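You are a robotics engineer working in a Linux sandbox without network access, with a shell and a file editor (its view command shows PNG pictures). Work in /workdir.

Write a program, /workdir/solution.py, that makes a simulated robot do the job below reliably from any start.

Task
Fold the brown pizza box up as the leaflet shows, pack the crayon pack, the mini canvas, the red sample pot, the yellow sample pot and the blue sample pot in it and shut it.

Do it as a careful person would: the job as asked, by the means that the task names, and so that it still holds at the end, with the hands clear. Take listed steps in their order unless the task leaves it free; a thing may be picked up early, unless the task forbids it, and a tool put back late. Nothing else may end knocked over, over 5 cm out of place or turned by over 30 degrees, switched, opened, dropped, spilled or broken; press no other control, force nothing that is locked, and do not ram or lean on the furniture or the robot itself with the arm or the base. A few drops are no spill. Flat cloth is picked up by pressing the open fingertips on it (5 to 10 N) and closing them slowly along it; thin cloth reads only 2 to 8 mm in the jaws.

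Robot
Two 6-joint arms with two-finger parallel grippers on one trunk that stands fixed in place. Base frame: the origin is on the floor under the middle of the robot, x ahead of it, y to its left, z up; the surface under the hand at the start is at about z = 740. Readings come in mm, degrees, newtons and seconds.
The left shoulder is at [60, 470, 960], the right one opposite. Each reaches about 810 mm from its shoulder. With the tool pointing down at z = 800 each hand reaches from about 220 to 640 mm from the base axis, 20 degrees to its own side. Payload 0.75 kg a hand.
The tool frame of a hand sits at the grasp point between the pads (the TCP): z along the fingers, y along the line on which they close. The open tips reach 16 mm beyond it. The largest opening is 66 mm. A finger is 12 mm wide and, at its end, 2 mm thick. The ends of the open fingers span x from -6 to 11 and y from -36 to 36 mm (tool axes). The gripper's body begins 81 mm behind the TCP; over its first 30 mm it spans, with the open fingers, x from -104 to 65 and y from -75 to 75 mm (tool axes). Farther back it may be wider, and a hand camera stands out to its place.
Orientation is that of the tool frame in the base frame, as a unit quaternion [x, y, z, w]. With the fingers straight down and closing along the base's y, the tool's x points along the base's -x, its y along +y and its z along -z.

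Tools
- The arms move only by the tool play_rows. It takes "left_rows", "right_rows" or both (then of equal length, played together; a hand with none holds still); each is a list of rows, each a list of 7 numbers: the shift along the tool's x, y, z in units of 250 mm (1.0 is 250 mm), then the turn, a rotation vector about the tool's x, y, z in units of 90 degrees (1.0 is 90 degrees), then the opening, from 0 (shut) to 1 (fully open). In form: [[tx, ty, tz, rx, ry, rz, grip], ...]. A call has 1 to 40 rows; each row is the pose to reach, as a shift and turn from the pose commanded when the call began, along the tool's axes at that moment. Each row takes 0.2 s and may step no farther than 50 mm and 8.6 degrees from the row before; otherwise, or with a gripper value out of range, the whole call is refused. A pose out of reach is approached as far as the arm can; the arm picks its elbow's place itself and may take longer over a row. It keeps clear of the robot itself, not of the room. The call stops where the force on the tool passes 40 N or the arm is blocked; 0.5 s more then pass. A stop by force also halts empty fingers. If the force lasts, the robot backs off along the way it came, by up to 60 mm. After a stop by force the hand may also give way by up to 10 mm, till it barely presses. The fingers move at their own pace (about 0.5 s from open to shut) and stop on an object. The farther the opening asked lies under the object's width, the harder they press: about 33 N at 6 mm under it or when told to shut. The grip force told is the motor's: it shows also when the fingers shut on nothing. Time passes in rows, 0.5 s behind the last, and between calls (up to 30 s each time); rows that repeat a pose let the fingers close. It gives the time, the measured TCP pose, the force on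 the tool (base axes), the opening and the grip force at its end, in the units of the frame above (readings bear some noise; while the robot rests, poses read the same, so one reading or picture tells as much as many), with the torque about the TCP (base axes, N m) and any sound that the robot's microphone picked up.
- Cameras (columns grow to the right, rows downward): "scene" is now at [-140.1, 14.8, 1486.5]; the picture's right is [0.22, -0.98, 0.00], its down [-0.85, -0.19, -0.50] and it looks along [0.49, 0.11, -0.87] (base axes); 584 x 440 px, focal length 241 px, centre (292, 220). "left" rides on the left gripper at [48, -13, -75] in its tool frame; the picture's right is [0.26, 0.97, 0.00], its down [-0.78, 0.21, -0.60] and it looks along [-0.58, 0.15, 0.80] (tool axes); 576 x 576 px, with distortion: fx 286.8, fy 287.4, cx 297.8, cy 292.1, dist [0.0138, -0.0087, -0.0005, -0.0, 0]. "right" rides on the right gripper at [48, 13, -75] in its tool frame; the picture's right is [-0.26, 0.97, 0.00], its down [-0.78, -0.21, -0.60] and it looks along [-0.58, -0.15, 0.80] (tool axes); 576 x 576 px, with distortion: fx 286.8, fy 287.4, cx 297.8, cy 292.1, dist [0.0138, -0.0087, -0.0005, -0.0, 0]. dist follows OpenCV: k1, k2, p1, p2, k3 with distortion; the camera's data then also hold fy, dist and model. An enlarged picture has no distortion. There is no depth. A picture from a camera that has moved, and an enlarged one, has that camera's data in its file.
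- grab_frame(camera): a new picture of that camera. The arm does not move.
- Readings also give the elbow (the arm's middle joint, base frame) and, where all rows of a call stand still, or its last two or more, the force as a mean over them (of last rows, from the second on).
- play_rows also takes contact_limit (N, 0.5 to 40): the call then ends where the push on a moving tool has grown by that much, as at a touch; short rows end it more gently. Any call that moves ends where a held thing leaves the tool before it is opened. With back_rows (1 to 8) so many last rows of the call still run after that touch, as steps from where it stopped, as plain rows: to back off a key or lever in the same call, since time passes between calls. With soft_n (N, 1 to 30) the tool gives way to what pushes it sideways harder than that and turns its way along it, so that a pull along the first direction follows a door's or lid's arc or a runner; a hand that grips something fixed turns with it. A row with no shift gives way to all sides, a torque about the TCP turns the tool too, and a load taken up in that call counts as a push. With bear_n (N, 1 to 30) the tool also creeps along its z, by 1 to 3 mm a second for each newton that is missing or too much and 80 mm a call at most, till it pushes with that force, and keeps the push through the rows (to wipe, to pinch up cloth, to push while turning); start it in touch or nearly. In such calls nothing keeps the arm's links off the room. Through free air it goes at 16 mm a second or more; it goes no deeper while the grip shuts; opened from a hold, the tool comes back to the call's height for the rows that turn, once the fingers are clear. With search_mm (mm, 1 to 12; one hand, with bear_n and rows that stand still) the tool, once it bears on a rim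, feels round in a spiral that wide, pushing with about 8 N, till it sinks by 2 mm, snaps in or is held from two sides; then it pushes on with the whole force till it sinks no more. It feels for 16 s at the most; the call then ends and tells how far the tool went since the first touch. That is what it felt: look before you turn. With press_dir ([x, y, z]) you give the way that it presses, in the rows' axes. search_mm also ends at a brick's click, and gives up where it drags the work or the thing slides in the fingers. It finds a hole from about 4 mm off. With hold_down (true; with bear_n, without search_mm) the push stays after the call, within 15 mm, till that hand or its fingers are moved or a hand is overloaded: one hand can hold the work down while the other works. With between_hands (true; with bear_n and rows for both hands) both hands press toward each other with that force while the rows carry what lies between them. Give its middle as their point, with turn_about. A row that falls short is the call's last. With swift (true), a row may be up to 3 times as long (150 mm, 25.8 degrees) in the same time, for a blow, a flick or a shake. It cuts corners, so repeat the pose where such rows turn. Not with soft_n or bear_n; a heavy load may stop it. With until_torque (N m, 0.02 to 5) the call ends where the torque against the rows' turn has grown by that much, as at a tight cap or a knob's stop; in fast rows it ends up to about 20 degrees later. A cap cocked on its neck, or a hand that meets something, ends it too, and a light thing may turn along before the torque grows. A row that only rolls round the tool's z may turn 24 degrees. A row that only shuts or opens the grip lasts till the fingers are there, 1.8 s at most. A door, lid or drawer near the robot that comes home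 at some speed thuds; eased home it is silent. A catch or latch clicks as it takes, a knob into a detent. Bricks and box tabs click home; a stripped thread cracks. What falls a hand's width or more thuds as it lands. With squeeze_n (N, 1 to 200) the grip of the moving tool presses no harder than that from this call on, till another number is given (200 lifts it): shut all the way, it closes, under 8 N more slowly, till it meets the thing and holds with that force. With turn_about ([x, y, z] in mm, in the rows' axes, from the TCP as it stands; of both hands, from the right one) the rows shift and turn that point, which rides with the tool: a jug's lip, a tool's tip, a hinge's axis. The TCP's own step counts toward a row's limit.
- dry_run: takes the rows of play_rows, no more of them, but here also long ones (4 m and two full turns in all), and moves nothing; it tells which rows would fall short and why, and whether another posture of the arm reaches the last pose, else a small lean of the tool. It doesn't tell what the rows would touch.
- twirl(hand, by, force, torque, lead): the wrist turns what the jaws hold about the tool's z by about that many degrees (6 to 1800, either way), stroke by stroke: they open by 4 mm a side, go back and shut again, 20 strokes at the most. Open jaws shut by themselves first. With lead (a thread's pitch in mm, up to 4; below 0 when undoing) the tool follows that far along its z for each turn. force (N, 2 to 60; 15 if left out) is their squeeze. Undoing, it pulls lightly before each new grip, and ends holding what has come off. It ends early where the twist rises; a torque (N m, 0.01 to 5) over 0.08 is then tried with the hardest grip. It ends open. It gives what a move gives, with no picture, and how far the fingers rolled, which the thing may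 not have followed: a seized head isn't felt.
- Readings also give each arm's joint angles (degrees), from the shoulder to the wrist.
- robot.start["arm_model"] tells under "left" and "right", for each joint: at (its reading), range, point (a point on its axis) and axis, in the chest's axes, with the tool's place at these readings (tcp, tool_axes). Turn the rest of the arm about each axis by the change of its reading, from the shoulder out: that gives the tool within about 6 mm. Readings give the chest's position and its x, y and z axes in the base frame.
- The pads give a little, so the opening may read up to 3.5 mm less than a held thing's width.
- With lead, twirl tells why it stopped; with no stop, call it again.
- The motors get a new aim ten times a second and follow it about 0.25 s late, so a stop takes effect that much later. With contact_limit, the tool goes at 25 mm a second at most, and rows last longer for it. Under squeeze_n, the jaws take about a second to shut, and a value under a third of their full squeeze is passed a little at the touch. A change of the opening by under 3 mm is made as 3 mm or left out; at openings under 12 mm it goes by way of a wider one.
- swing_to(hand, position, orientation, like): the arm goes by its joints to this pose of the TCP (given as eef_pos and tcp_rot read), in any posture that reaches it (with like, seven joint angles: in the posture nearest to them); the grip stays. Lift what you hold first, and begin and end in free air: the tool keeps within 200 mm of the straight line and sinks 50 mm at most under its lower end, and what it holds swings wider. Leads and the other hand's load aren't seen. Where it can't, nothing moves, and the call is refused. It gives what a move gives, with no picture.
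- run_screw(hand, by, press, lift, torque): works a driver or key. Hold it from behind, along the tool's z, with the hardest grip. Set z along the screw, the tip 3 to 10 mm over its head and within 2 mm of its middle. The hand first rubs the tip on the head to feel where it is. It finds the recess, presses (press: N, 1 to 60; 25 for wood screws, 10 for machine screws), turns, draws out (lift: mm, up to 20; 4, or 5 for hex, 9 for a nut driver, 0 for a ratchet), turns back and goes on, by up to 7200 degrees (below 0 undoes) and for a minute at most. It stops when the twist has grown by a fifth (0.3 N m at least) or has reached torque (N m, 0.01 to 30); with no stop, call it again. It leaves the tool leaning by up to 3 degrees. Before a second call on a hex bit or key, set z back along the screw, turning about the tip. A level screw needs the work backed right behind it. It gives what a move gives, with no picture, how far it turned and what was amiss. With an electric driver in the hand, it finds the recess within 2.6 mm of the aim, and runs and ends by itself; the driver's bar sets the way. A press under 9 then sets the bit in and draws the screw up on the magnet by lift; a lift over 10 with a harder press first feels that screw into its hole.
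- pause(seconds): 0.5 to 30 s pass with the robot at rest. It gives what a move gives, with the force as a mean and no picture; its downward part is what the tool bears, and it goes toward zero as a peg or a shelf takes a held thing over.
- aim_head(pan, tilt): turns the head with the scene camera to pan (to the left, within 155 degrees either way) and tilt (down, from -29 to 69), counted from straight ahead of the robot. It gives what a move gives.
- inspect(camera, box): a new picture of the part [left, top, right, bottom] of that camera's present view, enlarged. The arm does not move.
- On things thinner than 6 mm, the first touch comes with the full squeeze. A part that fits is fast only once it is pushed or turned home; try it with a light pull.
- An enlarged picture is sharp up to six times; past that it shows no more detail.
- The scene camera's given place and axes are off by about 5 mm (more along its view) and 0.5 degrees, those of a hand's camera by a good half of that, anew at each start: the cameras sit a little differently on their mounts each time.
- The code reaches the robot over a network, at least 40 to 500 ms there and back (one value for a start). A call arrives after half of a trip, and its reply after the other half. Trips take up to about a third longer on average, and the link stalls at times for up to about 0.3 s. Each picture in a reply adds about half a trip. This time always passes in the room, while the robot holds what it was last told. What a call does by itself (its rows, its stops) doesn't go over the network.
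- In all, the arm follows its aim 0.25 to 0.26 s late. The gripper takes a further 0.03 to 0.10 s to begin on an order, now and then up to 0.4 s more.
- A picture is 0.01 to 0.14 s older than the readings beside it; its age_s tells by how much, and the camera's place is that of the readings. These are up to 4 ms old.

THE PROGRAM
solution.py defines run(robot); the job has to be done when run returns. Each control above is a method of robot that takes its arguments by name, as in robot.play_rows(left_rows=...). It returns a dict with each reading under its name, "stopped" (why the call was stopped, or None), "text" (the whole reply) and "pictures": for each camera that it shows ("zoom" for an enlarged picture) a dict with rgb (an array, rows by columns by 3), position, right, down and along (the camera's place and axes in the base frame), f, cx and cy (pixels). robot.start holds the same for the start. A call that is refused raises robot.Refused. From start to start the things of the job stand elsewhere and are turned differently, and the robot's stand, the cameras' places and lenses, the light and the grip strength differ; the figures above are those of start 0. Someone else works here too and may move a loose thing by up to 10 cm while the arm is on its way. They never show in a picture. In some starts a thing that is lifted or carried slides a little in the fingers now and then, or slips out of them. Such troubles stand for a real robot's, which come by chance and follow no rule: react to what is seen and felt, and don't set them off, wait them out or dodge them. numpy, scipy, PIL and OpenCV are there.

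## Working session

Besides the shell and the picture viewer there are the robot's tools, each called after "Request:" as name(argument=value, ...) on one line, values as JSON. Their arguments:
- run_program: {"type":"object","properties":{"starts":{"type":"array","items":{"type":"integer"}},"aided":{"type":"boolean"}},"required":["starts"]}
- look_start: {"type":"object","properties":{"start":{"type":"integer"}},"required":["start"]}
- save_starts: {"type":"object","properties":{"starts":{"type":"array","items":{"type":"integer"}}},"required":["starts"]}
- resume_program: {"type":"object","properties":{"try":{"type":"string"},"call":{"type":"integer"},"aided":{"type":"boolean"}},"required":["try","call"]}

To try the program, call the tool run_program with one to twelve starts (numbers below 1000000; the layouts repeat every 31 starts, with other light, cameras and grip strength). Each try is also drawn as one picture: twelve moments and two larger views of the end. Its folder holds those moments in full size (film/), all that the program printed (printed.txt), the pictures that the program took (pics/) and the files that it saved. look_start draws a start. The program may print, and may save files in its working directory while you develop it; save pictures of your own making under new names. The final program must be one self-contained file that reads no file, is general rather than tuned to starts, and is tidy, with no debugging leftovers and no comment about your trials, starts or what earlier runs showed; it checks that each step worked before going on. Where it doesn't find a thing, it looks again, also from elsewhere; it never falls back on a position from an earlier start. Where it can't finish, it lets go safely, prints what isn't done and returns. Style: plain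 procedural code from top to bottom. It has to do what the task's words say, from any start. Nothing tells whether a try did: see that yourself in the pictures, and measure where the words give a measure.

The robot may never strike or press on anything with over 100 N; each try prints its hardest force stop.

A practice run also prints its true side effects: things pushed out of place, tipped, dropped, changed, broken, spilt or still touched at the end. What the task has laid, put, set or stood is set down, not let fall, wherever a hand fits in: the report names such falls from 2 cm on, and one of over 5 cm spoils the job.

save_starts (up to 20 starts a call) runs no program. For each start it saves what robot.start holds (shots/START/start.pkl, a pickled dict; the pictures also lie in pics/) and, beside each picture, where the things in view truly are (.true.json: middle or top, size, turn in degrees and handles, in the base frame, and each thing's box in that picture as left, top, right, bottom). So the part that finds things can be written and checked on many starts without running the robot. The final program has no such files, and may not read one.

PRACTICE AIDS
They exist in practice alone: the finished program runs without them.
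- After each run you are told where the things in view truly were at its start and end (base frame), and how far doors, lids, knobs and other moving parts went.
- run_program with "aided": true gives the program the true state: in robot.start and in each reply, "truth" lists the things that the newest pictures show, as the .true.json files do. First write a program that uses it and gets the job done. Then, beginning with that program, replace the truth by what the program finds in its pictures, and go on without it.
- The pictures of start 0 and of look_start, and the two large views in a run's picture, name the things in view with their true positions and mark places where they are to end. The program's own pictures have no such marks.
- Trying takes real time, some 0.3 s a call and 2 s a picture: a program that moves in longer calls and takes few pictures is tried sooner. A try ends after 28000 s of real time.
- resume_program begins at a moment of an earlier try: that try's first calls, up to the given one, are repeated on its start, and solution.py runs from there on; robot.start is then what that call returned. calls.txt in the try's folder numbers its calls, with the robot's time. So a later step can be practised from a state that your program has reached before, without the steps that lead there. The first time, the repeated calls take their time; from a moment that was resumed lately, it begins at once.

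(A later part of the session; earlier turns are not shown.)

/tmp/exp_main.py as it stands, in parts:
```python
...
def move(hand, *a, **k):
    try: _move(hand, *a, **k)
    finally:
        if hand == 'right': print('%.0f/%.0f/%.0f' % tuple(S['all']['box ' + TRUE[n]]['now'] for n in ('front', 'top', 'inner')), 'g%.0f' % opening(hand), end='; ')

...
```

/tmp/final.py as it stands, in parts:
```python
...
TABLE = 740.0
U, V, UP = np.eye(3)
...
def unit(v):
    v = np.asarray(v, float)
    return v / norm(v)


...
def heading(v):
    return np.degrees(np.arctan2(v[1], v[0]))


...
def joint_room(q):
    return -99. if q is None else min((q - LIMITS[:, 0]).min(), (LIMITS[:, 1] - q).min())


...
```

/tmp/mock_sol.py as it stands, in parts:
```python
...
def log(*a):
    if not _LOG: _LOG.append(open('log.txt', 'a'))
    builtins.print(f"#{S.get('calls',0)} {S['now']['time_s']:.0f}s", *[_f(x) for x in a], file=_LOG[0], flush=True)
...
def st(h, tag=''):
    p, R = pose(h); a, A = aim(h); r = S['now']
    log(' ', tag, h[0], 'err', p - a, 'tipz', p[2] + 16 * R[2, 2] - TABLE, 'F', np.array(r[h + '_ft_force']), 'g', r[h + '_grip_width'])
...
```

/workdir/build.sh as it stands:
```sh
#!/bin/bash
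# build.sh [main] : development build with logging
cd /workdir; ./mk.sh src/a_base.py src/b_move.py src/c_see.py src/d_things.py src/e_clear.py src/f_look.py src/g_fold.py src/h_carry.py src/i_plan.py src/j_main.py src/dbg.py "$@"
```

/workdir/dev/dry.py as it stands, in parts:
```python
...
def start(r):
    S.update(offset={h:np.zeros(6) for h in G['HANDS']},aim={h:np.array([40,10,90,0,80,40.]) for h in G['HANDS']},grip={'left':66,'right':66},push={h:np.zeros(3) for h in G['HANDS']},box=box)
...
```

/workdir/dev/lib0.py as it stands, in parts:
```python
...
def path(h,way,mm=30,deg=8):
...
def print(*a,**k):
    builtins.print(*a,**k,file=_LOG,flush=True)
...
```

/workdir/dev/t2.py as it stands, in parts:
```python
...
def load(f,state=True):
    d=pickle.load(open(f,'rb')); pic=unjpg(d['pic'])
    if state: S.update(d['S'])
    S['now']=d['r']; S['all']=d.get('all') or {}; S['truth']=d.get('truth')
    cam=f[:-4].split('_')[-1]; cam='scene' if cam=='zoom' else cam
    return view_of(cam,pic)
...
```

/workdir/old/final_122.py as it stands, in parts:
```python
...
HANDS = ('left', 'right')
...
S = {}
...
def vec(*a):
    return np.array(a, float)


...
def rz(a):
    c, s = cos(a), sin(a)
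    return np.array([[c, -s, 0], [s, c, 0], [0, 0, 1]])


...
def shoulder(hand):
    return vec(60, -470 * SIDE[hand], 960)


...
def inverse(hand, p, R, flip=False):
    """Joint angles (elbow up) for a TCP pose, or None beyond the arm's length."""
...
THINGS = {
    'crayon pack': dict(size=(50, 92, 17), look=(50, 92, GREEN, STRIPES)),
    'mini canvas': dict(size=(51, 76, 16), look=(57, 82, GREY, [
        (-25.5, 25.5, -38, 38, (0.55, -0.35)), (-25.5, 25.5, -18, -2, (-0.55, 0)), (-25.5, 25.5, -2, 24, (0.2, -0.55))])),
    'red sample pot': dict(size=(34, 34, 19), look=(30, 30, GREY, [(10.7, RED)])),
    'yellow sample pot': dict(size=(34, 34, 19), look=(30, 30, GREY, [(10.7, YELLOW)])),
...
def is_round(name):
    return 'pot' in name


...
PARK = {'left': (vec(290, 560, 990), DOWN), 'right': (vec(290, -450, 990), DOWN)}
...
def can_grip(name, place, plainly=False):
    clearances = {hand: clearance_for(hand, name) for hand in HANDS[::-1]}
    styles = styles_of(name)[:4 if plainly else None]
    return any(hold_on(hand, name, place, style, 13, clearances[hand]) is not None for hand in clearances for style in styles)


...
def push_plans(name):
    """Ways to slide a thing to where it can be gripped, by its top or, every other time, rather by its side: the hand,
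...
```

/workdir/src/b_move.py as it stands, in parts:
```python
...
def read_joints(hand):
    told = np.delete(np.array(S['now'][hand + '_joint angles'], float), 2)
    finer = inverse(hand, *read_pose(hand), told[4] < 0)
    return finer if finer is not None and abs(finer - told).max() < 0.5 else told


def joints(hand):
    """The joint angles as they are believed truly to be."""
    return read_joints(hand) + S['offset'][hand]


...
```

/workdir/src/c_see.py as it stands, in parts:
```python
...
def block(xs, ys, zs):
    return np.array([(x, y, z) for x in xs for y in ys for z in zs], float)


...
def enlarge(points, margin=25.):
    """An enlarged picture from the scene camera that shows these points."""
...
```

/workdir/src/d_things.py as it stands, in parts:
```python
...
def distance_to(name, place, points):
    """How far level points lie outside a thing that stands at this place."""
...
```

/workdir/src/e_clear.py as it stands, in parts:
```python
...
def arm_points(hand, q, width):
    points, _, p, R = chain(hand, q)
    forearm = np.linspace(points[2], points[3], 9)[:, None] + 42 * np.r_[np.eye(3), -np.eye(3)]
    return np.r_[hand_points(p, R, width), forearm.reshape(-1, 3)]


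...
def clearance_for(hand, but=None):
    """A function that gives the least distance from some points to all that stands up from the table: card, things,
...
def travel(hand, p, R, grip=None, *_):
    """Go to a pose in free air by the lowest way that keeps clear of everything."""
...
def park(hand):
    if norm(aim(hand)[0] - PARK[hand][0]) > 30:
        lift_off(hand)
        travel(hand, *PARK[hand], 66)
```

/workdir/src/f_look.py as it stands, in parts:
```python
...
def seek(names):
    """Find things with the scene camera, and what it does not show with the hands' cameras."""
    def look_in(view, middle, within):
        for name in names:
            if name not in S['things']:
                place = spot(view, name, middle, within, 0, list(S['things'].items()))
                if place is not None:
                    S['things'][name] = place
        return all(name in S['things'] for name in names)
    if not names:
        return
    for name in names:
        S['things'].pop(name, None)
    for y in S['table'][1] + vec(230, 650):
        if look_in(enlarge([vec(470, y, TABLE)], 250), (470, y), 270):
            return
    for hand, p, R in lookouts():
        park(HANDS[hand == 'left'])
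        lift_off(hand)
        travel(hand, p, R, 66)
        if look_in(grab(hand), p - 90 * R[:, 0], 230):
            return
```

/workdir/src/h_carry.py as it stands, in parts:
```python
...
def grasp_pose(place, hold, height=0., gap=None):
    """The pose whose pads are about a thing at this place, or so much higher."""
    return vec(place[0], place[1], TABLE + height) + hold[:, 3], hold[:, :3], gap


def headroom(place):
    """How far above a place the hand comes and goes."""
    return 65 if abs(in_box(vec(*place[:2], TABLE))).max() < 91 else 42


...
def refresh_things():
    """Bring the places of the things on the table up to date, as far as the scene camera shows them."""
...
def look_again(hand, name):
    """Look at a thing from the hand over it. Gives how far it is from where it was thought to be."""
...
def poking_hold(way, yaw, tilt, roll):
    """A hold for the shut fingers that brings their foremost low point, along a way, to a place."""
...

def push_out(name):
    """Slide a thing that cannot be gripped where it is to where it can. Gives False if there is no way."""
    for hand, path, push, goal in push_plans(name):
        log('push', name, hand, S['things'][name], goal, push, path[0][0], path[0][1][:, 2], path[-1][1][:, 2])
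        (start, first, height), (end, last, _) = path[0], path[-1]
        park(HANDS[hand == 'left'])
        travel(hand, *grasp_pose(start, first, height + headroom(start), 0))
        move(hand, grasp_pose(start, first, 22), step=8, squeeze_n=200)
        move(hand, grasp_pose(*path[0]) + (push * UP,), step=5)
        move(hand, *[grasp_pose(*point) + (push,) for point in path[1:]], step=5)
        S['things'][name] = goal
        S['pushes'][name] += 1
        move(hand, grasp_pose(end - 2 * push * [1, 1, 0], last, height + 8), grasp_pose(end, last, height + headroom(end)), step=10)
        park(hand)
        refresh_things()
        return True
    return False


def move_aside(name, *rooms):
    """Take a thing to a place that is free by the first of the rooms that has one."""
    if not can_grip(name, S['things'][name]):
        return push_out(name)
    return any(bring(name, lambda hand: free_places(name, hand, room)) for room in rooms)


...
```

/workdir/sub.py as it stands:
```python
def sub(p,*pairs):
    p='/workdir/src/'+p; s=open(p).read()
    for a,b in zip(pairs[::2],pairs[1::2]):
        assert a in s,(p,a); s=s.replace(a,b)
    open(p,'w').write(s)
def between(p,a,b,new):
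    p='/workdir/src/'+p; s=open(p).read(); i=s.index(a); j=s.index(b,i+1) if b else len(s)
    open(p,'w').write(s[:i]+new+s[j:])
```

```bash
cd /workdir && grep -n "BODY\b\|FINGER\b\|DECK" src/c_see.py | head; sed -n '/^FINGER/,/^def locate/p' src/c_see.py | head -90; sed -n '/^def enlarge/,/^def from_above/p' src/c_see.py; cat runs/123_start247/printed.txt; ls shots | head -40; python3 - <<'E'
import json,glob
for s in range(0,31):
    fs=glob.glob(f'/workdir/shots/{s}/pics/*scene*.true.json')
    if not fs: continue
    T=json.load(open(fs[0]))
    T=T if isinstance(T,list) else T.get('things',T)
    out=[]
    for t in T:
        if any(k in t['name'] for k in ('pot','crayon','canvas')):
            c=t.get('centre') or t.get('top')
            out.append(f"{t['name'][:3]}({c[0]:.0f},{c[1]:.0f}|{((c[0]-60)**2+(c[1]+470)**2)**.5:.0f})")
    print(s,' '.join(out))
E
```

```text
98:DECK = (175., 836.)
105:BODY = [block((-24, 26), (-77, 77), (-72, -102)), block((20, 66), (-28, 28), (-68, -96)),
107:FINGER = np.r_[block((-4, 10), (0, 3), (16,)), block((-27, 32), (2, 26), (-46,)), block((-22, 24), (3, 29), (-75,))]
112:    fingers = [(FINGER + [0, width / 2, 0]) * [1, s, 1] for s in (-1, 1)]
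113:    return [piece @ R.T + p for piece in fingers + BODY]
191:    shapes = [block((-100, DECK[0]), (-700, 700), (DECK[1], DECK[1] - 30))]
FINGER = np.r_[block((-4, 10), (0, 3), (16,)), block((-27, 32), (2, 26), (-46,)), block((-22, 24), (3, 29), (-75,))]


def hand_shapes(p, R, width):
    """Convex pieces that hold the two fingers and the gripper's body."""
    fingers = [(FINGER + [0, width / 2, 0]) * [1, s, 1] for s in (-1, 1)]
    return [piece @ R.T + p for piece in fingers + BODY]


def arm_shapes(hand, q, width):
    points, _, p, R = chain(hand, q)
    ball = np.r_[26 * block((-1, 1), (-1, 1), (-1, 1)), 45 * np.eye(3), -45 * np.eye(3)]
    return hand_shapes(p, R, width) + [np.r_[a + ball, b + ball] for a, b in ((points[0], points[2]), (points[2], points[3]))]


def colour_of(picture):
    """The picture as a pinhole camera takes it, and that camera's matrix."""
    K = np.array([[picture['f'], 0, picture['cx']], [0, picture.get('fy', picture['f']), picture['cy']], [0, 0, 1]])
    rgb = np.asarray(picture['rgb'], np.float32)
    if 'dist' in picture:
        maps = cv2.initUndistortRectifyMap(K, np.asarray(picture['dist'], float), None, K, rgb.shape[1::-1], cv2.CV_32FC1)
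        rgb = cv2.remap(rgb, *maps, cv2.INTER_LINEAR, borderMode=cv2.BORDER_REPLICATE)
    return cv2.GaussianBlur(rgb, (0, 0), 0.8), K


def view_of(camera, picture):
    rgb, K = colour_of(picture)
    first, _, second = np.linalg.svd(np.c_[picture['right'], picture['down'], picture['along']])
    view = dict(camera=camera, rgb=rgb, K=K, brown=(rgb[..., 0] - rgb[..., 2]) / (rgb.sum(2) + 30), light=rgb.mean(2),
                given=(first @ second, np.array(picture['position'], float)),
                joints={h: read_joints(h) for h in HANDS}, width={h: opening(h) for h in HANDS})
    if camera in HANDS:
        p, R = forward(camera, view['joints'][camera])
        view['given'] = R.T @ view['given'][0], R.T @ (view['given'][1] - p)
    locate(view, S['offset'], S['mount'])
    view['hidden'] = hidden_in(view)
    return view


def locate(view, offset, mount):
def enlarge(points, margin=25.):
    """An enlarged picture from the scene camera that shows these points."""
    whole = S['whole']
    locate(whole, S['offset'], S['mount'])
    pixels = project(whole, (np.asarray(points)[:, None] + block((-margin, margin), (-margin, margin), (0,))).reshape(-1, 3))
    size = vec(*whole['light'].shape[::-1])
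    span = size * np.clip((np.ptp(pixels, axis=0) / size).max(), 1 / 6, 1)
    low = np.clip((pixels.min(0) + pixels.max(0) - span) / 2, 0, size - span)
    reply = call('inspect', camera='scene', box=[int(round(a)) for a in (*low, *(low + span))])
    return view_of('scene', reply['pictures']['zoom'])


def fit_box(views, box, spreads, reaches, among=None):
    """Fit the box's figures named in spreads. Gives the box, the share of its outline found and how sure the fit is."""
    names = list(spreads)
    prior = vec(*[box.get(n, 0.) for n in names])

    def residuals(x):
        points = rim_in_place(dict(box, **dict(zip(names, x))))[0]
        return np.concatenate([misfit(view, points, match) for view, match in zip(views, matches)])
    x = prior
    for reach in reaches:
        box = dict(box, **dict(zip(names, x)))
        matches = [match_edges(view, box, reach * (1 if view['camera'] == 'scene' else 1.5), among) for view in views]
        x, covariance, r = solve(residuals, x, prior, vec(*spreads.values()), max(0.8, reach / 3))
    on_outline = np.concatenate([norm(match[3], axis=1) > 0.7 for match in matches])
    share = (on_outline & (abs(r) < 2)).sum() / max(30, sum(view['expected'] for view in views))
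    return dict(box, **dict(zip(names, x))), share, np.sqrt(np.diag(covariance))


def agreement(views, box):
    total = 0
    for view in views:
        e = edge_profiles(view, box, 1.5 if view['camera'] == 'scene' else 3)
        total += (e['span'] * (np.clip(e['strength'].max(1), 0, 1) - np.where(e['outline'], 0.55, 0.4))).sum()
    return total


def measure_box(views, box, loose, stray):
    if stray:
        box = search_card(views[0], box, range(-int(4 + stray / 6), int(5 + stray / 6), 2), stray, 0.8)
    place = dict(x=10., y=10., yaw=3.)
    box = fit_box(views, box, place, (8, 5, 3), ~np.isin(OWNER, with_children(loose)))[0]
    for name in loose * min(2, len(loose)):
        box[name] = max(np.arange(0, 125, 2.5), key=lambda angle: agreement(views, dict(box, **{name: angle})))
    bent = {name: 2. for name in PANELS if box.get(name)}
    return fit_box(views, box, dict(place, **bent), (4, 3, 3))
Stopped: not all things are packed (the blue sample pot cannot be found). Steps not done: pack, lid.
0
1
10
11
12
13
14
15
16
17
18
19
2
20
21
22
23
24
25
26
27
28
29
3
30
31
32
33
34
35
36
37
38
39
4
40
41
42
43
44
0 cra(420,-183|460) min(263,-33|482) red(569,-54|657) yel(350,-59|503) blu(321,-125|433)
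1 cra(418,-220|437) min(317,-277|321) red(566,-125|612) yel(537,-236|531) blu(608,-263|586)
2 cra(407,-164|463) min(263,-169|363) red(589,-58|671) yel(535,-143|577) blu(664,-118|699)
3 cra(404,-132|482) min(262,-110|413) red(404,-192|442) yel(517,-152|557) blu(529,-8|658)
4 cra(544,-188|560) min(254,-206|328) red(398,-209|427) yel(680,-183|683) blu(554,-91|623)
5 cra(632,-126|667) min(334,-164|411) red(471,-211|486) yel(509,-146|554) blu(569,-238|559)
6 cra(372,-111|476) min(264,-134|393) red(470,-132|531) yel(479,-55|590) blu(604,-63|679)
7 cra(362,-166|429) min(265,-83|438) red(491,-172|524) yel(544,-90|615) blu(632,-77|694)
8 cra(439,-214|457) min(305,-258|324) red(602,-188|611) yel(395,-309|372) blu(328,-157|412)
9 cra(304,-52|484) min(454,-162|500) red(601,-128|640) yel(326,-130|432) blu(541,-113|599)
10 cra(380,-281|372) min(257,-254|292) red(595,-252|578) yel(503,-207|515) blu(487,-301|459)
11 cra(667,-168|678) min(333,-280|333) red(315,-168|395) yel(517,-102|587) blu(465,-207|483)
12 cra(374,-122|469) min(273,-142|391) red(516,-117|577) yel(545,-58|636) blu(635,-87|691)
13 cra(452,-137|514) min(228,-153|359) red(359,-177|419) yel(553,-248|541) blu(545,-173|569)
14 cra(456,-271|443) min(311,-304|301) red(675,-299|638) yel(592,-170|611) blu(393,-346|355)
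15 cra(576,-143|611) min(443,-193|473) red(389,-282|379) yel(623,-243|607) blu(326,-141|423)
16 cra(385,-260|387) min(271,-312|264) red(657,-239|640) yel(476,-219|486) blu(556,-282|530)
17 cra(524,-239|518) min(290,-157|388) red(421,-241|428) yel(324,-281|325) blu(623,-156|645)
18 cra(483,-195|505) min(302,-130|417) red(480,-105|556) yel(666,-214|658) blu(578,-215|577)
19 cra(429,-205|454) min(284,-198|352) red(507,-67|602) yel(570,-182|586) blu(658,-230|644)
20 cra(495,-158|535) min(267,-225|321) red(440,-249|440) yel(625,-149|650) blu(363,-271|363)
21 cra(363,-188|414) min(321,-265|332) red(607,-229|598) yel(429,-93|528) blu(542,-282|517)
22 cra(419,-119|502) min(299,-10|518) red(677,-129|705) yel(452,-37|584) blu(580,-63|660)
23 cra(409,-161|466) min(256,-200|334) red(263,-102|420) yel(370,-251|380) blu(559,-223|557)
24 cra(439,-125|513) min(318,-190|381) red(614,-146|642) yel(547,-120|600) blu(464,-227|471)
25 cra(504,-158|543) min(364,-174|424) red(661,-232|646) yel(567,-44|662) blu(629,-145|655)
26 cra(413,-126|493) min(274,-97|430) red(530,-178|553) yel(598,-131|636) blu(302,-182|376)
27 cra(445,-230|454) min(327,-268|335) red(621,-233|609) yel(544,-238|537) blu(303,-187|373)
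28 cra(485,62|681) min(357,37|588) red(308,128|647) yel(637,148|845) blu(445,-34|582)
29 cra(325,-194|383) min(221,-218|299) red(438,-147|497) yel(532,-188|550) blu(503,-130|558)
30 cra(385,-145|460) min(258,-161|367) red(496,-133|551) yel(571,-135|611) blu(687,-158|700)
```

```bash
cd /workdir && sed -n '532,545p' runs/123_start247/calls.txt | cut -c1-260; cat > solution.py <<'E'
def run(robot):
    s = robot.start
    print(s['right_eef_pos'], s['right_tcp_rot'], s['right_grip_width'], s['right_ft_force'])
    robot.grab_frame(camera='right')
    robot.inspect(camera='scene', box=[330, 40, 470, 145])
E
```

```text
532 1153.5 s inspect
533 1153.8 s inspect
534 1154.2 s inspect
535 1158.2 s play_rows
536 1158.3 s grab_frame
537 1160.3 s play_rows
538 1162.4 s play_rows
539 1166.4 s play_rows
540 1169.0 s play_rows
541 1169.1 s inspect
542 1169.5 s inspect
543 1170.0 s inspect
544 1172.4 s play_rows
545 1176.1 s play_rows
```

Request:
resume_program(try="123_start247", call=537)

```text
start 247: the program ran to its end; ended at 1161 s after 2 calls; force stops 0; side effects: none; picture: runs/126_start247/film.png
truly, at the start (base frame, mm): brown pizza box middle [385.0, 145.0, 741.0], turned 29.0 degrees; crayon pack middle [385.0, -145.0, 748.0], turned 25.0 degrees; brown pizza box inside top [384.0, 146.0, 742.0], turned 29.0 degrees; mini canvas middle [258.0, -162.0, 748.0], turned -46.0 degrees; red sample pot middle [496.0, -133.0, 749.0], turned 71.0 degrees; yellow sample pot middle [570.0, -135.0, 749.0], turned 129.0 degrees; blue sample pot middle [687.0, -158.0, 749.0], turned -102.0 degrees; brown pizza box left side middle [282.0, 87.0, 741.0], turned to 0.0 degrees (shut 90.0, open 0.0); brown pizza box left front ear middle [342.0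, -19.0, 741.0], turned to -0.0 degrees (shut 90.0, open 0.0); brown pizza box back wall middle [326.0, 250.0, 741.0], turned to -0.0 degrees (shut 90.0, open 0.0); brown pizza box left back ear middle [224.0, 192.0, 741.0], turned to 0.0 degrees (shut 90.0, open 0.0); brown pizza box front wall middle [444.0, 39.0, 741.0], turned to -0.0 degrees (shut 90.0, open 0.0); brown pizza box inner wall middle [471.0, -10.0, 741.0], turned to -0.0 degrees (shut 90.0, open 0.0); brown pizza box wall top middle [457.0, 14.0, 741.0], turned to -0.0 degrees (shut 90.0, open 0.0); brown pizza box right side middle [487.0, 202.0, 741.0], turned to 0.0 degrees (shut 90.0, open 0.0); brown pizza box right back ear middle [428.0, 306.0, 741.0], turned to 0.0 degrees (shut 90.0, open 0.0)
truly, at the end (base frame, mm): brown pizza box middle [388.0, -50.0, 741.0], turned 0.0 degrees; crayon pack middle [366.0, -82.0, 750.0], turned 90.0 degrees; brown pizza box inside top [388.0, -49.0, 742.0], turned 0.0 degrees; mini canvas middle [353.0, -13.0, 750.0], turned 89.0 degrees; red sample pot middle [440.0, -93.0, 751.0], turned 26.0 degrees; yellow sample pot middle [444.0, -43.0, 751.0], turned 99.0 degrees; blue sample pot middle [687.0, -158.0, 749.0], turned -102.0 degrees; brown pizza box right side middle [479.0, -50.0, 767.0], turned to 89.5 degrees (shut 90.0, open 0.0); brown pizza box wall top middle [388.0, -143.0, 793.0], turned to 90.6 degrees (shut 90.0, open 0.0); brown pizza box inner wall middle [388.0, -140.0, 767.0], turned to 88.6 degrees (shut 90.0, open 0.0); brown pizza box lid flap middle [388.0, 259.0, 862.0], turned to 59.5 degrees (shut 90.0, open 0.0); box leaflet middle [694.0, 182.0, 873.0], turned -90.0 degrees; brown pizza box back wall middle [388.0, 68.0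, 753.0], turned to 26.5 degrees (shut 90.0, open 0.0); brown pizza box right lid wing middle [473.0, 169.0, 823.0], turned to 95.2 degrees (shut 90.0, open 0.0); brown pizza box left side middle [297.0, -50.0, 767.0], turned to 89.7 degrees (shut 90.0, open 0.0); brown pizza box left lid wing middle [300.0, 169.0, 823.0], turned to 89.8 degrees (shut 90.0, open 0.0)
truly, parts that move: brown pizza box left side turns from 90 (shut) to 0 (open) degrees: 0 at the start, 0 to 89.7 on the way, 89.7 at the end; brown pizza box left front ear turns from 90 (shut) to 0 (open) degrees: -0 at the start, -0 to -0 on the way, -0 at the end; brown pizza box back wall turns from 90 (shut) to 0 (open) degrees: -0 at the start, -0 to 26.5 on the way, 26.5 at the end; brown pizza box left back ear turns from 90 (shut) to 0 (open) degrees: 0 at the start, 0 to 0 on the way, 0 at the end; brown pizza box front wall turns from 90 (shut) to 0 (open) degrees: -0 at the start, -0 to -0 on the way, -0 at the end; brown pizza box inner wall turns from 90 (shut) to 0 (open) degrees: -0 at the start, -0 to 88.6 on the way, 88.6 at the end; brown pizza box wall top turns from 90 (shut) to 0 (open) degrees: -0 at the start, -0 to 90.6 on the way, 90.6 at the end; brown pizza box right side turns from 90 (shut) to 0 (open) degrees: 0 at the start, 0 to 89.5 on the way, 89.5 at the end
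[684.8, -164.8, 785.2] [-0.239, 0.905, 0.09, 0.34] 47.1 [1.2, 0.6, -0.5]
```

```bash
cd /workdir && ls runs/126_start247/pics; sed -n '/^def steer/,/^def /p' src/g_fold.py; cat > solution.py <<'E'
import numpy as np
from scipy.spatial.transform import Rotation
def run(robot):
    r = robot.start
    def tell(r):
        t = [t for t in r.get('truth', []) if 'blue' in t['name']]
        print(r['time_s'], r['right_eef_pos'], r['right_grip_width'], r['right_ft_force'], r.get('stopped'), t and (t[0].get('centre'), t[0].get('tilt')))
    for k in range(12):
        R = Rotation.from_quat(r['right_tcp_rot']).as_matrix()
        d = R.T @ np.array([0, 0, -3.]) / 250
        r = robot.play_rows(right_rows=[[*d, 0, 0, 0, 47 / 66]])
        r2 = robot.grab_frame(camera='right')
        tell(dict(r, truth=r2.get('truth', [])))
E
```

```text
595_right.json
595_right.png
596_zoom.json
596_zoom.png
def steer(hand, point, most=10.):
    """Go to a point against a load, learning the push that it takes."""
    p, R, gap, push = point
    for _ in range(3):
        move(hand, (p, R, gap, push), step=6)
        at, axes = pose(hand)
        miss = p + 16 * R[:, 2] - at - 16 * axes[:, 2]
        if norm(miss) < 2:
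            return
        push = push + 0.6 * miss
        push *= min(1, most / norm(push))


def lead_along(hand, way):
```

Request:
resume_program(try="123_start247", call=537, aided=true)

```text
start 247: the program ran to its end; ended at 1172 s after 24 calls; force stops 0; side effects: none; picture: runs/127_start247/film.png
truly, at the start (base frame, mm): brown pizza box middle [385.0, 145.0, 741.0], turned 29.0 degrees; crayon pack middle [385.0, -145.0, 748.0], turned 25.0 degrees; brown pizza box inside top [384.0, 146.0, 742.0], turned 29.0 degrees; mini canvas middle [258.0, -162.0, 748.0], turned -46.0 degrees; red sample pot middle [496.0, -133.0, 749.0], turned 71.0 degrees; yellow sample pot middle [570.0, -135.0, 749.0], turned 129.0 degrees; blue sample pot middle [687.0, -158.0, 749.0], turned -102.0 degrees; brown pizza box left side middle [282.0, 87.0, 741.0], turned to 0.0 degrees (shut 90.0, open 0.0); brown pizza box left front ear middle [342.0, -19.0, 741.0], turned to -0.0 degrees (shut 90.0, open 0.0); brown pizza box back wall middle [326.0, 250.0, 741.0], turned to -0.0 degrees (shut 90.0, open 0.0); brown pizza box left back ear middle [224.0, 192.0, 741.0], turned to 0.0 degrees (shut 90.0, open 0.0); brown pizza box front wall middle [444.0, 39.0, 741.0], turned to -0.0 degrees (shut 90.0, open 0.0); brown pizza box inner wall middle [471.0, -10.0, 741.0], turned to -0.0 degrees (shut 90.0, open 0.0); brown pizza box wall top middle [457.0, 14.0, 741.0], turned to -0.0 degrees (shut 90.0, open 0.0); brown pizza box right side middle [487.0, 202.0, 741.0], turned to 0.0 degrees (shut 90.0, open 0.0); brown pizza box right back ear middle [428.0, 306.0, 741.0], turned to 0.0 degrees (shut 90.0, open 0.0)
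truly, at the end (base frame, mm): brown pizza box middle [388.0, -50.0, 741.0], turned 0.0 degrees; crayon pack middle [366.0, -82.0, 750.0], turned 90.0 degrees; brown pizza box inside top [388.0, -49.0, 742.0], turned 0.0 degrees; mini canvas middle [353.0, -13.0, 750.0], turned 89.0 degrees; red sample pot middle [440.0, -93.0, 751.0], turned 26.0 degrees; yellow sample pot middle [444.0, -43.0, 751.0], turned 99.0 degrees; blue sample pot middle [745.0, -139.0, 749.0], turned -94.0 degrees; brown pizza box right side middle [479.0, -50.0, 767.0], turned to 89.5 degrees (shut 90.0, open 0.0); brown pizza box inner wall middle [388.0, -140.0, 767.0], turned to 88.6 degrees (shut 90.0, open 0.0); brown pizza box wall top middle [388.0, -143.0, 793.0], turned to 90.6 degrees (shut 90.0, open 0.0); brown pizza box lid flap middle [388.0, 259.0, 862.0], turned to 59.5 degrees (shut 90.0, open 0.0); box leaflet middle [694.0, 182.0, 873.0], turned -90.0 degrees; brown pizza box back wall middle [388.0, 68.0, 753.0], turned to 26.5 degrees (shut 90.0, open 0.0); brown pizza box right lid wing middle [473.0, 169.0, 823.0], turned to 95.2 degrees (shut 90.0, open 0.0); brown pizza box left side middle [297.0, -50.0, 767.0], turned to 89.7 degrees (shut 90.0, open 0.0); brown pizza box left lid wing middle [300.0, 169.0, 823.0], turned to 89.8 degrees (shut 90.0, open 0.0)
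truly, parts that move: brown pizza box left side turns from 90 (shut) to 0 (open) degrees: 0 at the start, 0 to 89.7 on the way, 89.7 at the end; brown pizza box left front ear turns from 90 (shut) to 0 (open) degrees: -0 at the start, -0 to -0 on the way, -0 at the end; brown pizza box back wall turns from 90 (shut) to 0 (open) degrees: -0 at the start, -0 to 26.5 on the way, 26.5 at the end; brown pizza box left back ear turns from 90 (shut) to 0 (open) degrees: 0 at the start, 0 to 0 on the way, 0 at the end; brown pizza box front wall turns from 90 (shut) to 0 (open) degrees: -0 at the start, -0 to -0 on the way, -0 at the end; brown pizza box inner wall turns from 90 (shut) to 0 (open) degrees: -0 at the start, -0 to 88.6 on the way, 88.6 at the end; brown pizza box wall top turns from 90 (shut) to 0 (open) degrees: -0 at the start, -0 to 90.6 on the way, 90.6 at the end; brown pizza box right side turns from 90 (shut) to 0 (open) degrees: 0 at the start, 0 to 89.5 on the way, 89.5 at the end
1161.1 [684.9, -164.8, 785.3] 47.1 [-2.7, -1.6, 0.5] None ([687.0, -158.0, 749.0], 0)
1162.0 [685.6, -164.8, 785.9] 47.1 [0.4, 1.3, 0.6] None ([687.0, -158.0, 749.0], 0)
1163.0 [686.5, -164.3, 786.5] 47.1 [-0.1, -0.4, 0.9] None ([687.0, -158.0, 749.0], 0)
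1164.0 [687.2, -164.1, 787.2] 47.1 [-1.9, -1.4, 1.3] None ([687.0, -158.0, 749.0], 0)
1165.0 [687.8, -163.8, 787.2] 47.1 [-1.2, -0.3, 1.8] None ([745.0, -139.0, 749.0], 0)
1165.9 [687.4, -163.9, 783.4] 47.1 [-1.8, -0.7, 1.9] None ([745.0, -139.0, 749.0], 0)
1166.9 [687.4, -163.7, 781.8] 47.1 [-0.4, -0.7, 2.4] None ([745.0, -139.0, 749.0], 0)
1167.9 [687.4, -163.8, 777.9] 47.1 [-0.8, -0.5, 1.7] None ([745.0, -139.0, 749.0], 0)
1168.9 [686.1, -164.3, 770.8] 47.1 [-6.9, -2.3, 1.7] None ([745.0, -139.0, 749.0], 0)
1169.9 [685.7, -164.4, 767.9] 47.1 [-5.5, -2.4, 1.9] None ([745.0, -139.0, 749.0], 0)
1170.8 [685.6, -164.6, 765.0] 47.1 [-6.2, -3.0, 2.2] None ([745.0, -139.0, 749.0], 0)
1171.8 [685.5, -164.4, 761.7] 47.1 [-6.0, -3.4, 1.8] None ([745.0, -139.0, 749.0], 0)
```

```bash
cd /workdir && cp old/final_122.py solution.py && cat mk.sh && ls runs | tail -30 | tr '\n' ' ' && python3 - <<'E'
import pickle
d=pickle.load(open('/workdir/shots/0/start.pkl','rb'))
for j in d['arm_model']['right']['joints'] if isinstance(d['arm_model']['right'],dict) and 'joints' in d['arm_model']['right'] else d['arm_model']['right'].items(): print(j)
E
sed -n 96,107p src/c_see.py; grep -l "push " runs/1[0-2]*/log.txt | head -20; grep -h " push " runs/1[0-2]*/log.txt | cut -c1-220 | head -20
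```

```text
#!/bin/bash
cd /workdir; cat "$@" > solution.py; python3 -c "import ast;ast.parse(open('/workdir/solution.py').read())"
121_start217 121_start219 122_start227 122_start228 122_start229 122_start230 122_start231 122_start232 122_start233 122_start234 122_start235 122_start236 122_start237 122_start242 123_start238 123_start239 123_start240 123_start241 123_start243 123_start244 123_start245 123_start246 123_start247 123_start248 123_start249 123_start250 124_start247 125_start247 126_start247 127_start247 ('at', [41.22, 11.38, 0.0, 92.87, 0.05, 76.43, 41.08])
('range', [[-175.0, 175.0], [-104.0, 70.0], [0.0, 0.0], [2.0, 178.0], [-175.0, 175.0], [-105.0, 126.0], [-175.0, 175.0]])
('point', [[60.0, -470.0, -48.1], [60.0, -470.0, 0.0], [60.0, -470.0, 0.0], [148.4, -392.5, 282.4], [294.3, -264.8, 233.1], [367.2, -200.9, 208.5], [366.2, -201.7, 103.8]])
('axis', [[0.0, 0.0, 1.0], [-0.6589, 0.7522, 0.0], [0.0, 0.0, 0.0], [-0.6589, 0.7522, 0.0], [0.7291, 0.6386, -0.2461], [-0.6587, 0.7524, 0.0008], [-0.0094, -0.0072, -0.9999]])
('slides', [False, False, False, False, False, False, False])
('tcp', [365.4, -202.4, 8.8])
('tool_axes', [[-1.0, -0.0014, 0.0086], [-0.0014, 1.0, -0.0072], [-0.0086, -0.0072, -0.9999]])
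# ---------------------------------------------------------------- pictures

DECK = (175., 836.)


def block(xs, ys, zs):
    return np.array([(x, y, z) for x in xs for y in ys for z in zs], float)


BODY = [block((-24, 26), (-77, 77), (-72, -102)), block((20, 66), (-28, 28), (-68, -96)),
        block((-112, -20), (-28, 28), (-88, -142)), block((-38, 38), (-36, 36), (-100, -230))]
FINGER = np.r_[block((-4, 10), (0, 3), (16,)), block((-27, 32), (2, 26), (-46,)), block((-22, 24), (3, 29), (-75,))]
runs/121_start135/log.txt
runs/121_start219/log.txt
#543 1286s push crayon pack right [662.3 -171.6 68.2] [645.6 -213.3 68.2] [-0.7 -1.9 -6.0] [662.3 -171.6 68.2] [0.4 0.2 -0.9] [0.4 0.2 -0.9]
#492 1101s push crayon pack right [528.0 -20.1 349.3] [536.3 24.2 349.3] [0.4 2.0 -6.0] [528.0 -20.1 349.3] [0.3 0.6 -0.7] [0.3 0.6 -0.7]
```

```bash
cd /workdir && ./build.sh && cp solution.py /tmp/dev.py && cp old/final_122.py solution.py && grep -n "STEP pack" runs/121_start219/log.txt | head -3; cat > /tmp/far.py <<'E'
import sys, pickle, glob, time
sys.path.insert(0, '/tmp')
import dev
from dev import *
dev.log = lambda *a: None
f = sorted(glob.glob('/workdir/runs/121_start217/v*.pkl'))
import re
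line = [l for l in open('/workdir/runs/121_start217/log.txt') if 'STEP pack' in l][0]
n = int(line[1:].split()[0])
f = [x for x in f if int(x.split('/v')[1][:4]) >= n][0]
d = pickle.load(open(f, 'rb')); S.update(d['S']); S['now'] = d['r']
print(S['box'], S['table'], S['leaflet'], S['offset'])
S['table'] = (S['table'][0], -400, S['table'][2]); S['leaflet'] = vec(620, 300, 0)
for h in HANDS: S['aim'][h] = inverse(h, *PARK[h])
for name in sys.argv[1:]:
  name = [n for n in THINGS if name in n][0]
  for yaw in ((0,) if is_round(name) else (0, 45, 90)):
    for dist in range(690, 811, 10):
        t = time.time()
        at = shoulder('right') + dist * rz(20) @ U
        S['things'] = {name: vec(at[0], at[1], 20 + yaw)}
        g = can_grip(name, S['things'][name])
        p = None if g else next(push_plans(name), None)
        print(name, yaw, dist, 'grip' if g else p and ('push', p[2], p[3] - S['things'][name], 'tilt', np.degrees(np.arccos(-p[1][0][1][2, 2])).round(), (p[1][0][0] - S['things'][name])), round(time.time() - t, 1))
        if not g and not p: break
E
python3 /tmp/far.py blue crayon
```

```text
252:#434 979s STEP pack
272:#453 1021s STEP pack
293:#470 1058s STEP pack
{'x': np.float64(390.69987636704184), 'y': np.float64(-49.658467715601745), 'yaw': np.float64(-4.290612055462581), 'far side': np.float64(90.78301081022467), 'near side': np.float64(86.99132397076565), 'far back ear': np.float64(90.79549672239935), 'near back ear': np.float64(85.771688224842), 'far front ear': np.float64(86.94967195476708), 'near front ear': np.float64(87.11064771116482), 'front': np.float64(90.51545515403922), 'top': np.float64(93.57905653336073), 'inner': np.float64(93.55938095495905), 'far wing': np.float64(97.19544540072215), 'near wing': np.float64(99.00954605731116), 'flap':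 np.float64(61.917766973779976), 'back': np.float64(27.06292533666185), 'lid': np.float64(0.0)} (np.float64(230.0), np.float64(-231.65405842179217), np.float64(638.3459415782079)) [597.8 225.9  -3. ] {'left': array([ 1.7,  0.5, -0.8, -3.5, -0.9, -1. ]), 'right': array([ 0.1,  0.1,  0.4, -1.7, -0.8,  5.4])}
blue sample pot 0 690 grip 0.0
blue sample pot 0 700 grip 0.0
blue sample pot 0 710 grip 0.0
blue sample pot 0 720 grip 0.0
blue sample pot 0 730 None 28.3
crayon pack 0 690 ('push', array([-1.9, -0.7, -6. ]), array([-122.2,  -44.5,    0. ]), 'tilt', np.float64(34.0), array([0., 0., 0.])) 0.3
crayon pack 0 700 ('push', array([-1.9, -0.7, -6. ]), array([-122.2,  -44.5,    0. ]), 'tilt', np.float64(34.0), array([0., 0., 0.])) 0.2
crayon pack 0 710 ('push', array([-1.9, -0.7, -6. ]), array([-122.2,  -44.5,    0. ]), 'tilt', np.float64(42.0), array([0., 0., 0.])) 0.2
crayon pack 0 720 ('push', array([-1.9, -0.7, -6. ]), array([-122.2,  -44.5,    0. ]), 'tilt', np.float64(48.0), array([0., 0., 0.])) 0.9
crayon pack 0 730 None 2.0
crayon pack 45 690 ('push', array([-1.8,  0.8, -6. ]), array([-63.4,  29.6,   0. ]), 'tilt', np.float64(34.0), array([0., 0., 0.])) 0.2
crayon pack 45 700 ('push', array([-0.8, -1.8, -6. ]), array([-29.6, -63.4,   0. ]), 'tilt', np.float64(34.0), array([0., 0., 0.])) 0.2
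crayon pack 45 710 ('push', array([-0.8, -1.8, -6. ]), array([-42.3, -90.6,   0. ]), 'tilt', np.float64(42.0), array([0., 0., 0.])) 0.2
crayon pack 45 720 ('push', array([-0.8, -1.8, -6. ]), array([-42.3, -90.6,   0. ]), 'tilt', np.float64(48.0), array([0., 0., 0.])) 0.2
crayon pack 45 730 None 4.6
crayon pack 90 690 grip 0.0
crayon pack 90 700 grip 0.0
crayon pack 90 710 grip 0.0
crayon pack 90 720 grip 0.0
crayon pack 90 730 grip 0.0
crayon pack 90 740 grip 0.0
crayon pack 90 750 grip 0.0
crayon pack 90 760 None 5.3
```

```bash
cd /workdir && cp -r src old/src_127_before_tow && python3 - <<'E'
exec(open('/workdir/sub.py').read())
sub('f_look.py', """    for y in S['table'][1] + vec(230, 650):
        if look_in(enlarge([vec(470, y, TABLE)], 250), (470, y), 270):
            return
""", """    for (x, within), y in itertools.product(((470, 270), (700, 230)), S['table'][1] + vec(230, 650)):
        if look_in(enlarge([vec(x, y, TABLE)], within - 20), (x, y), within):
            return
""")
between('h_carry.py', 'def push_out(name):', 'def move_aside(', '''def hover(hand, path):
    start, hold, height = path[0]
    park(HANDS[hand == 'left'])
    travel(hand, *grasp_pose(start, hold, height + headroom(start), 0))


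def shove(hand, name, path, push, goal):
    """Come down at the start of a path, slide a thing along it and see where that has got to."""
    log('push', name, hand, S['things'][name], goal, push, path[0][0], path[0][1][:, 2], path[-1][1][:, 2])
    (start, first, height), (end, last, _) = path[0], path[-1]
    move(hand, grasp_pose(start, first, 22), step=8, squeeze_n=200)
    move(hand, grasp_pose(*path[0]) + (push * UP,), step=5)
    st(hand, 'on it'), log(joints(hand), read_joints(hand))  # dev
    move(hand, *[grasp_pose(*point) + (push,) for point in path[1:]], step=5)
    S['things'][name] = goal
    S['pushes'][name] += 1
    move(hand, grasp_pose(end - 2 * push * [1, 1, 0], last, height + 8), grasp_pose(end, last, height + headroom(end)), step=10)
    park(hand)
    refresh_things()


def push_out(name):
    """Slide a thing that cannot be gripped where it is to where it can. Gives False if there is no way."""
    for hand, path, push, goal in push_plans(name):
        hover(hand, path)
        shove(hand, name, path, push, goal)
        return True
    return False


def towing_path(hand, name):
    """Places, holds and heights that take the shut fingers toward the shoulder, from as far on a thing's top as they get."""
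    here, clearance = S['things'][name], clearance_for(hand, name)
    spots = here + block(range(-45, 46), range(-45, 46), (0,))
    spots = spots[np.argsort(norm((spots - shoulder(hand))[:, :2], axis=1))]
    for inset, tilt in itertools.product(range(15, 3, -1), (46, 52, 58)):
        start = spots[distance_to(name, here, spots) < -inset][0]
        out = unit((start - shoulder(hand)) * [1, 1, 0])
        path = [(start - 50 * t * out, poking_hold(0 * out, heading(out) + 90, tilt - 16 * t, 0), THINGS[name]['size'][2] - 7)
                for t in np.linspace(0, 1, 6)]
        track = [inverse(hand, *grasp_pose(*point)[:2]) for point in path]
        if all(joint_room(q) > 0 and q[4] > 4 and clearance(arm_points(hand, q, 0)) > 8 for q in track):
            return path


def tow(name):
    """Draw a thing that lies beyond the grip's reach nearer, with the arm at full stretch. Gives False if that is too short."""
    hand, far = min([(hand, norm((S['things'][name] - shoulder(hand))[:2])) for hand in HANDS], key=lambda pair: pair[1])
    path = far > 710 and towing_path(hand, name)
    if not path:
        return False
    hover(hand, path)
    if look_again(hand, name) < 8:
        path = towing_path(hand, name) or path
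        way = path[-1][0] - path[0][0]
        shove(hand, name, path, 2 * unit(way) - 5 * UP, S['things'][name] + way)
    return True


''')
sub('h_carry.py', "        return push_out(name)\n", "        return push_out(name) or tow(name)\n")
E
./build.sh && cp solution.py /tmp/dev.py && sed -i 's/        print(name, yaw, dist.*/        p = None if g else towing_path("right", name); print(name, yaw, dist, g, p and (p[0][0] - S["things"][name], np.degrees(np.arccos(-p[0][1][2, 2])).round(), [inverse("right", *grasp_pose(*x)[:2]) for x in (p[0], p[-1])]), round(time.time() - t, 1))/; s/        p = None if g else next(push_plans.*//' /tmp/far.py && python3 /tmp/far.py blue crayon
```

```text
{'x': np.float64(390.69987636704184), 'y': np.float64(-49.658467715601745), 'yaw': np.float64(-4.290612055462581), 'far side': np.float64(90.78301081022467), 'near side': np.float64(86.99132397076565), 'far back ear': np.float64(90.79549672239935), 'near back ear': np.float64(85.771688224842), 'far front ear': np.float64(86.94967195476708), 'near front ear': np.float64(87.11064771116482), 'front': np.float64(90.51545515403922), 'top': np.float64(93.57905653336073), 'inner': np.float64(93.55938095495905), 'far wing': np.float64(97.19544540072215), 'near wing': np.float64(99.00954605731116), 'flap': np.float64(61.917766973779976), 'back': np.float64(27.06292533666185), 'lid': np.float64(0.0)} (np.float64(230.0), np.float64(-231.65405842179217), np.float64(638.3459415782079)) [597.8 225.9  -3. ] {'left': array([ 1.7,  0.5, -0.8, -3.5, -0.9, -1. ]), 'right': array([ 0.1,  0.1,  0.4, -1.7, -0.8,  5.4])}
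blue sample pot 0 690 True None 0.0
blue sample pot 0 700 True None 0.0
blue sample pot 0 710 True None 0.0
blue sample pot 0 720 True None 0.0
blue sample pot 0 730 False (array([-1., -1.,  0.]), np.float64(46.0), [array([20. , 66.8, 44.4, -0. , 22.8,  0. ]), array([20. , 61.9, 47.5, -0. , 40.6,  0. ])]) 0.1
blue sample pot 0 740 False (array([-1., -1.,  0.]), np.float64(52.0), [array([20. , 67.5, 46.5,  0. , 14.1, -0. ]), array([20. , 60.7, 52.3,  0. , 31. , -0. ])]) 0.1
blue sample pot 0 750 False (array([-1., -1.,  0.]), np.float64(58.0), [array([20. , 68.6, 47.2,  0. ,  6.2, -0. ]), array([20. , 60.3, 55.8,  0. , 21.9, -0. ])]) 0.1
blue sample pot 0 760 False (array([-7., -3.,  0.]), np.float64(58.0), [array([20. , 69.7, 44.8, -0. ,  7.4,  0. ]), array([20. , 61.2, 53.9, -0. , 22.9,  0. ])]) 0.2
blue sample pot 0 770 False None 0.2
crayon pack 0 690 False (array([-11.,   1.,   0.]), np.float64(46.0), [array([20.4, 55.6, 68.3, -0. , 10. ,  0. ]), array([20.4, 50.9, 70.4, -0. , 28.8,  0. ])]) 0.1
crayon pack 0 700 False (array([-11.,   1.,   0.]), np.float64(46.0), [array([20.4, 57.6, 64.2, -0. , 12.2,  0. ]), array([20.4, 52.8, 66.4, -0. , 30.8,  0. ])]) 0.0
crayon pack 0 710 False (array([-11.,   1.,   0.]), np.float64(46.0), [array([20.4, 59.6, 59.8, -0. , 14.5,  0. ]), array([20.4, 54.9, 62.2, -0. , 33. ,  0. ])]) 0.1
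crayon pack 0 720 False (array([-11.,   1.,   0.]), np.float64(46.0), [array([20.4, 61.9, 55. , -0. , 17. ,  0. ]), array([20.4, 57.1, 57.6, -0. , 35.3,  0. ])]) 0.1
crayon pack 0 730 False (array([-11.,   1.,   0.]), np.float64(46.0), [array([20.4, 64.5, 49.7,  0. , 19.8, -0. ]), array([20.4, 59.6, 52.5,  0. , 37.9, -0. ])]) 0.1
crayon pack 0 740 False (array([-11.,   1.,   0.]), np.float64(46.0), [array([20.4, 67.5, 43.4,  0. , 23.1, -0. ]), array([20.4, 62.5, 46.7,  0. , 40.8, -0. ])]) 0.1
crayon pack 0 750 False (array([-11.,   1.,   0.]), np.float64(52.0), [array([20.4, 68.1, 45.5,  0. , 14.4, -0. ]), array([20.4, 61.2, 51.6, -0. , 31.2, -0. ])]) 0.1
crayon pack 0 760 False (array([-11.,   1.,   0.]), np.float64(58.0), [array([20.4, 69.3, 46.2, -0. ,  6.5,  0. ]), array([20.4, 60.9, 55.1, -0. , 22.1,  0. ])]) 0.1
crayon pack 0 770 False (array([-18.,  -3.,   0.]), np.float64(58.0), [array([20.3, 69.9, 44.9, -0. ,  7.2,  0. ]), array([20.3, 61.4, 54. , -0. , 22.6,  0. ])]) 0.1
crayon pack 0 780 False None 0.1
crayon pack 45 690 False (array([-32.,   4.,   0.]), np.float64(46.0), [array([21.3, 52.4, 75.3, -0. ,  6.3,  0. ]), array([21.3, 47.6, 77.1, -0. , 25.3,  0. ])]) 0.0
crayon pack 45 700 False (array([-32.,   4.,   0.]), np.float64(46.0), [array([21.3, 54.1, 71.6, -0. ,  8.3,  0. ]), array([21.3, 49.3, 73.6,  0. , 27.1,  0. ])]) 0.1
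crayon pack 45 710 False (array([-32.,   4.,   0.]), np.float64(46.0), [array([21.2, 55.9, 67.8, -0. , 10.3, -0. ]), array([21.2, 51.2, 69.8, -0. , 29. , -0. ])]) 0.1
crayon pack 45 720 False (array([-32.,   4.,   0.]), np.float64(46.0), [array([21.2, 57.8, 63.6, -0. , 12.5,  0. ]), array([21.2, 53.1, 65.8, -0. , 31.1,  0. ])]) 0.1
crayon pack 45 730 False (array([-32.,   4.,   0.]), np.float64(46.0), [array([21.2, 59.9, 59.2, -0. , 14.9,  0. ]), array([21.2, 55.2, 61.5, -0. , 33.3,  0. ])]) 0.0
crayon pack 45 740 False (array([-32.,   4.,   0.]), np.float64(46.0), [array([21.2, 62.3, 54.3, -0. , 17.4,  0. ]), array([21.2, 57.5, 56.9, -0. , 35.7,  0. ])]) 0.0
crayon pack 45 750 False (array([-32.,   4.,   0.]), np.float64(46.0), [array([21.2, 64.9, 48.8, -0. , 20.3,  0. ]), array([21.2, 60. , 51.7, -0. , 38.3,  0. ])]) 0.0
crayon pack 45 760 False (array([-32.,   4.,   0.]), np.float64(46.0), [array([21.2, 68. , 42.5, -0. , 23.6,  0. ]), array([21.2, 62.9, 45.8, -0. , 41.3,  0. ])]) 0.0
crayon pack 45 770 False (array([-32.,   4.,   0.]), np.float64(52.0), [array([21.1, 68.6, 44.6,  0. , 14.9, -0. ]), array([21.1, 61.6, 50.8,  0. , 31.6, -0. ])]) 0.0
crayon pack 45 780 False (array([-32.,   4.,   0.]), np.float64(58.0), [array([21.1, 69.7, 45.3, -0. ,  7. ,  0. ]), array([21.1, 61.2, 54.3, -0. , 22.4,  0. ])]) 0.0
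crayon pack 45 790 False (array([-41.,   1.,   0.]), np.float64(58.0), [array([21.1, 69.9, 44.9, -0. ,  7.2,  0. ]), array([21.1, 61.4, 54.1, -0. , 22.6,  0. ])]) 0.1
crayon pack 45 800 False None 0.2
crayon pack 90 690 True None 0.0
crayon pack 90 700 True None 0.0
crayon pack 90 710 True None 0.0
crayon pack 90 720 True None 0.0
crayon pack 90 730 True None 0.0
crayon pack 90 740 True None 0.0
crayon pack 90 750 True None 0.0
crayon pack 90 760 False (array([-30.,  -8.,   0.]), np.float64(46.0), [array([20.2, 67.2, 44.1,  0. , 22.7, -0. ]), array([20.2, 62.2, 47.3,  0. , 40.5, -0. ])]) 0.1
crayon pack 90 770 False (array([-30.,  -8.,   0.]), np.float64(52.0), [array([20.2, 67.8, 46.1, -0. , 14.1,  0. ]), array([20.2, 61. , 52.1, -0. , 30.9,  0. ])]) 0.1
crayon pack 90 780 False (array([-30.,  -8.,   0.]), np.float64(58.0), [array([20.2, 69. , 46.8,  0. ,  6.2, -0. ]), array([20.2, 60.7, 55.5,  0. , 21.8, -0. ])]) 0.1
crayon pack 90 790 False (array([-36., -12.,   0.]), np.float64(58.0), [array([20.1, 69.9, 44.9, -0. ,  7.2,  0. ]), array([20.1, 61.4, 54. , -0. , 22.6,  0. ])]) 0.1
crayon pack 90 800 False None 0.2
```

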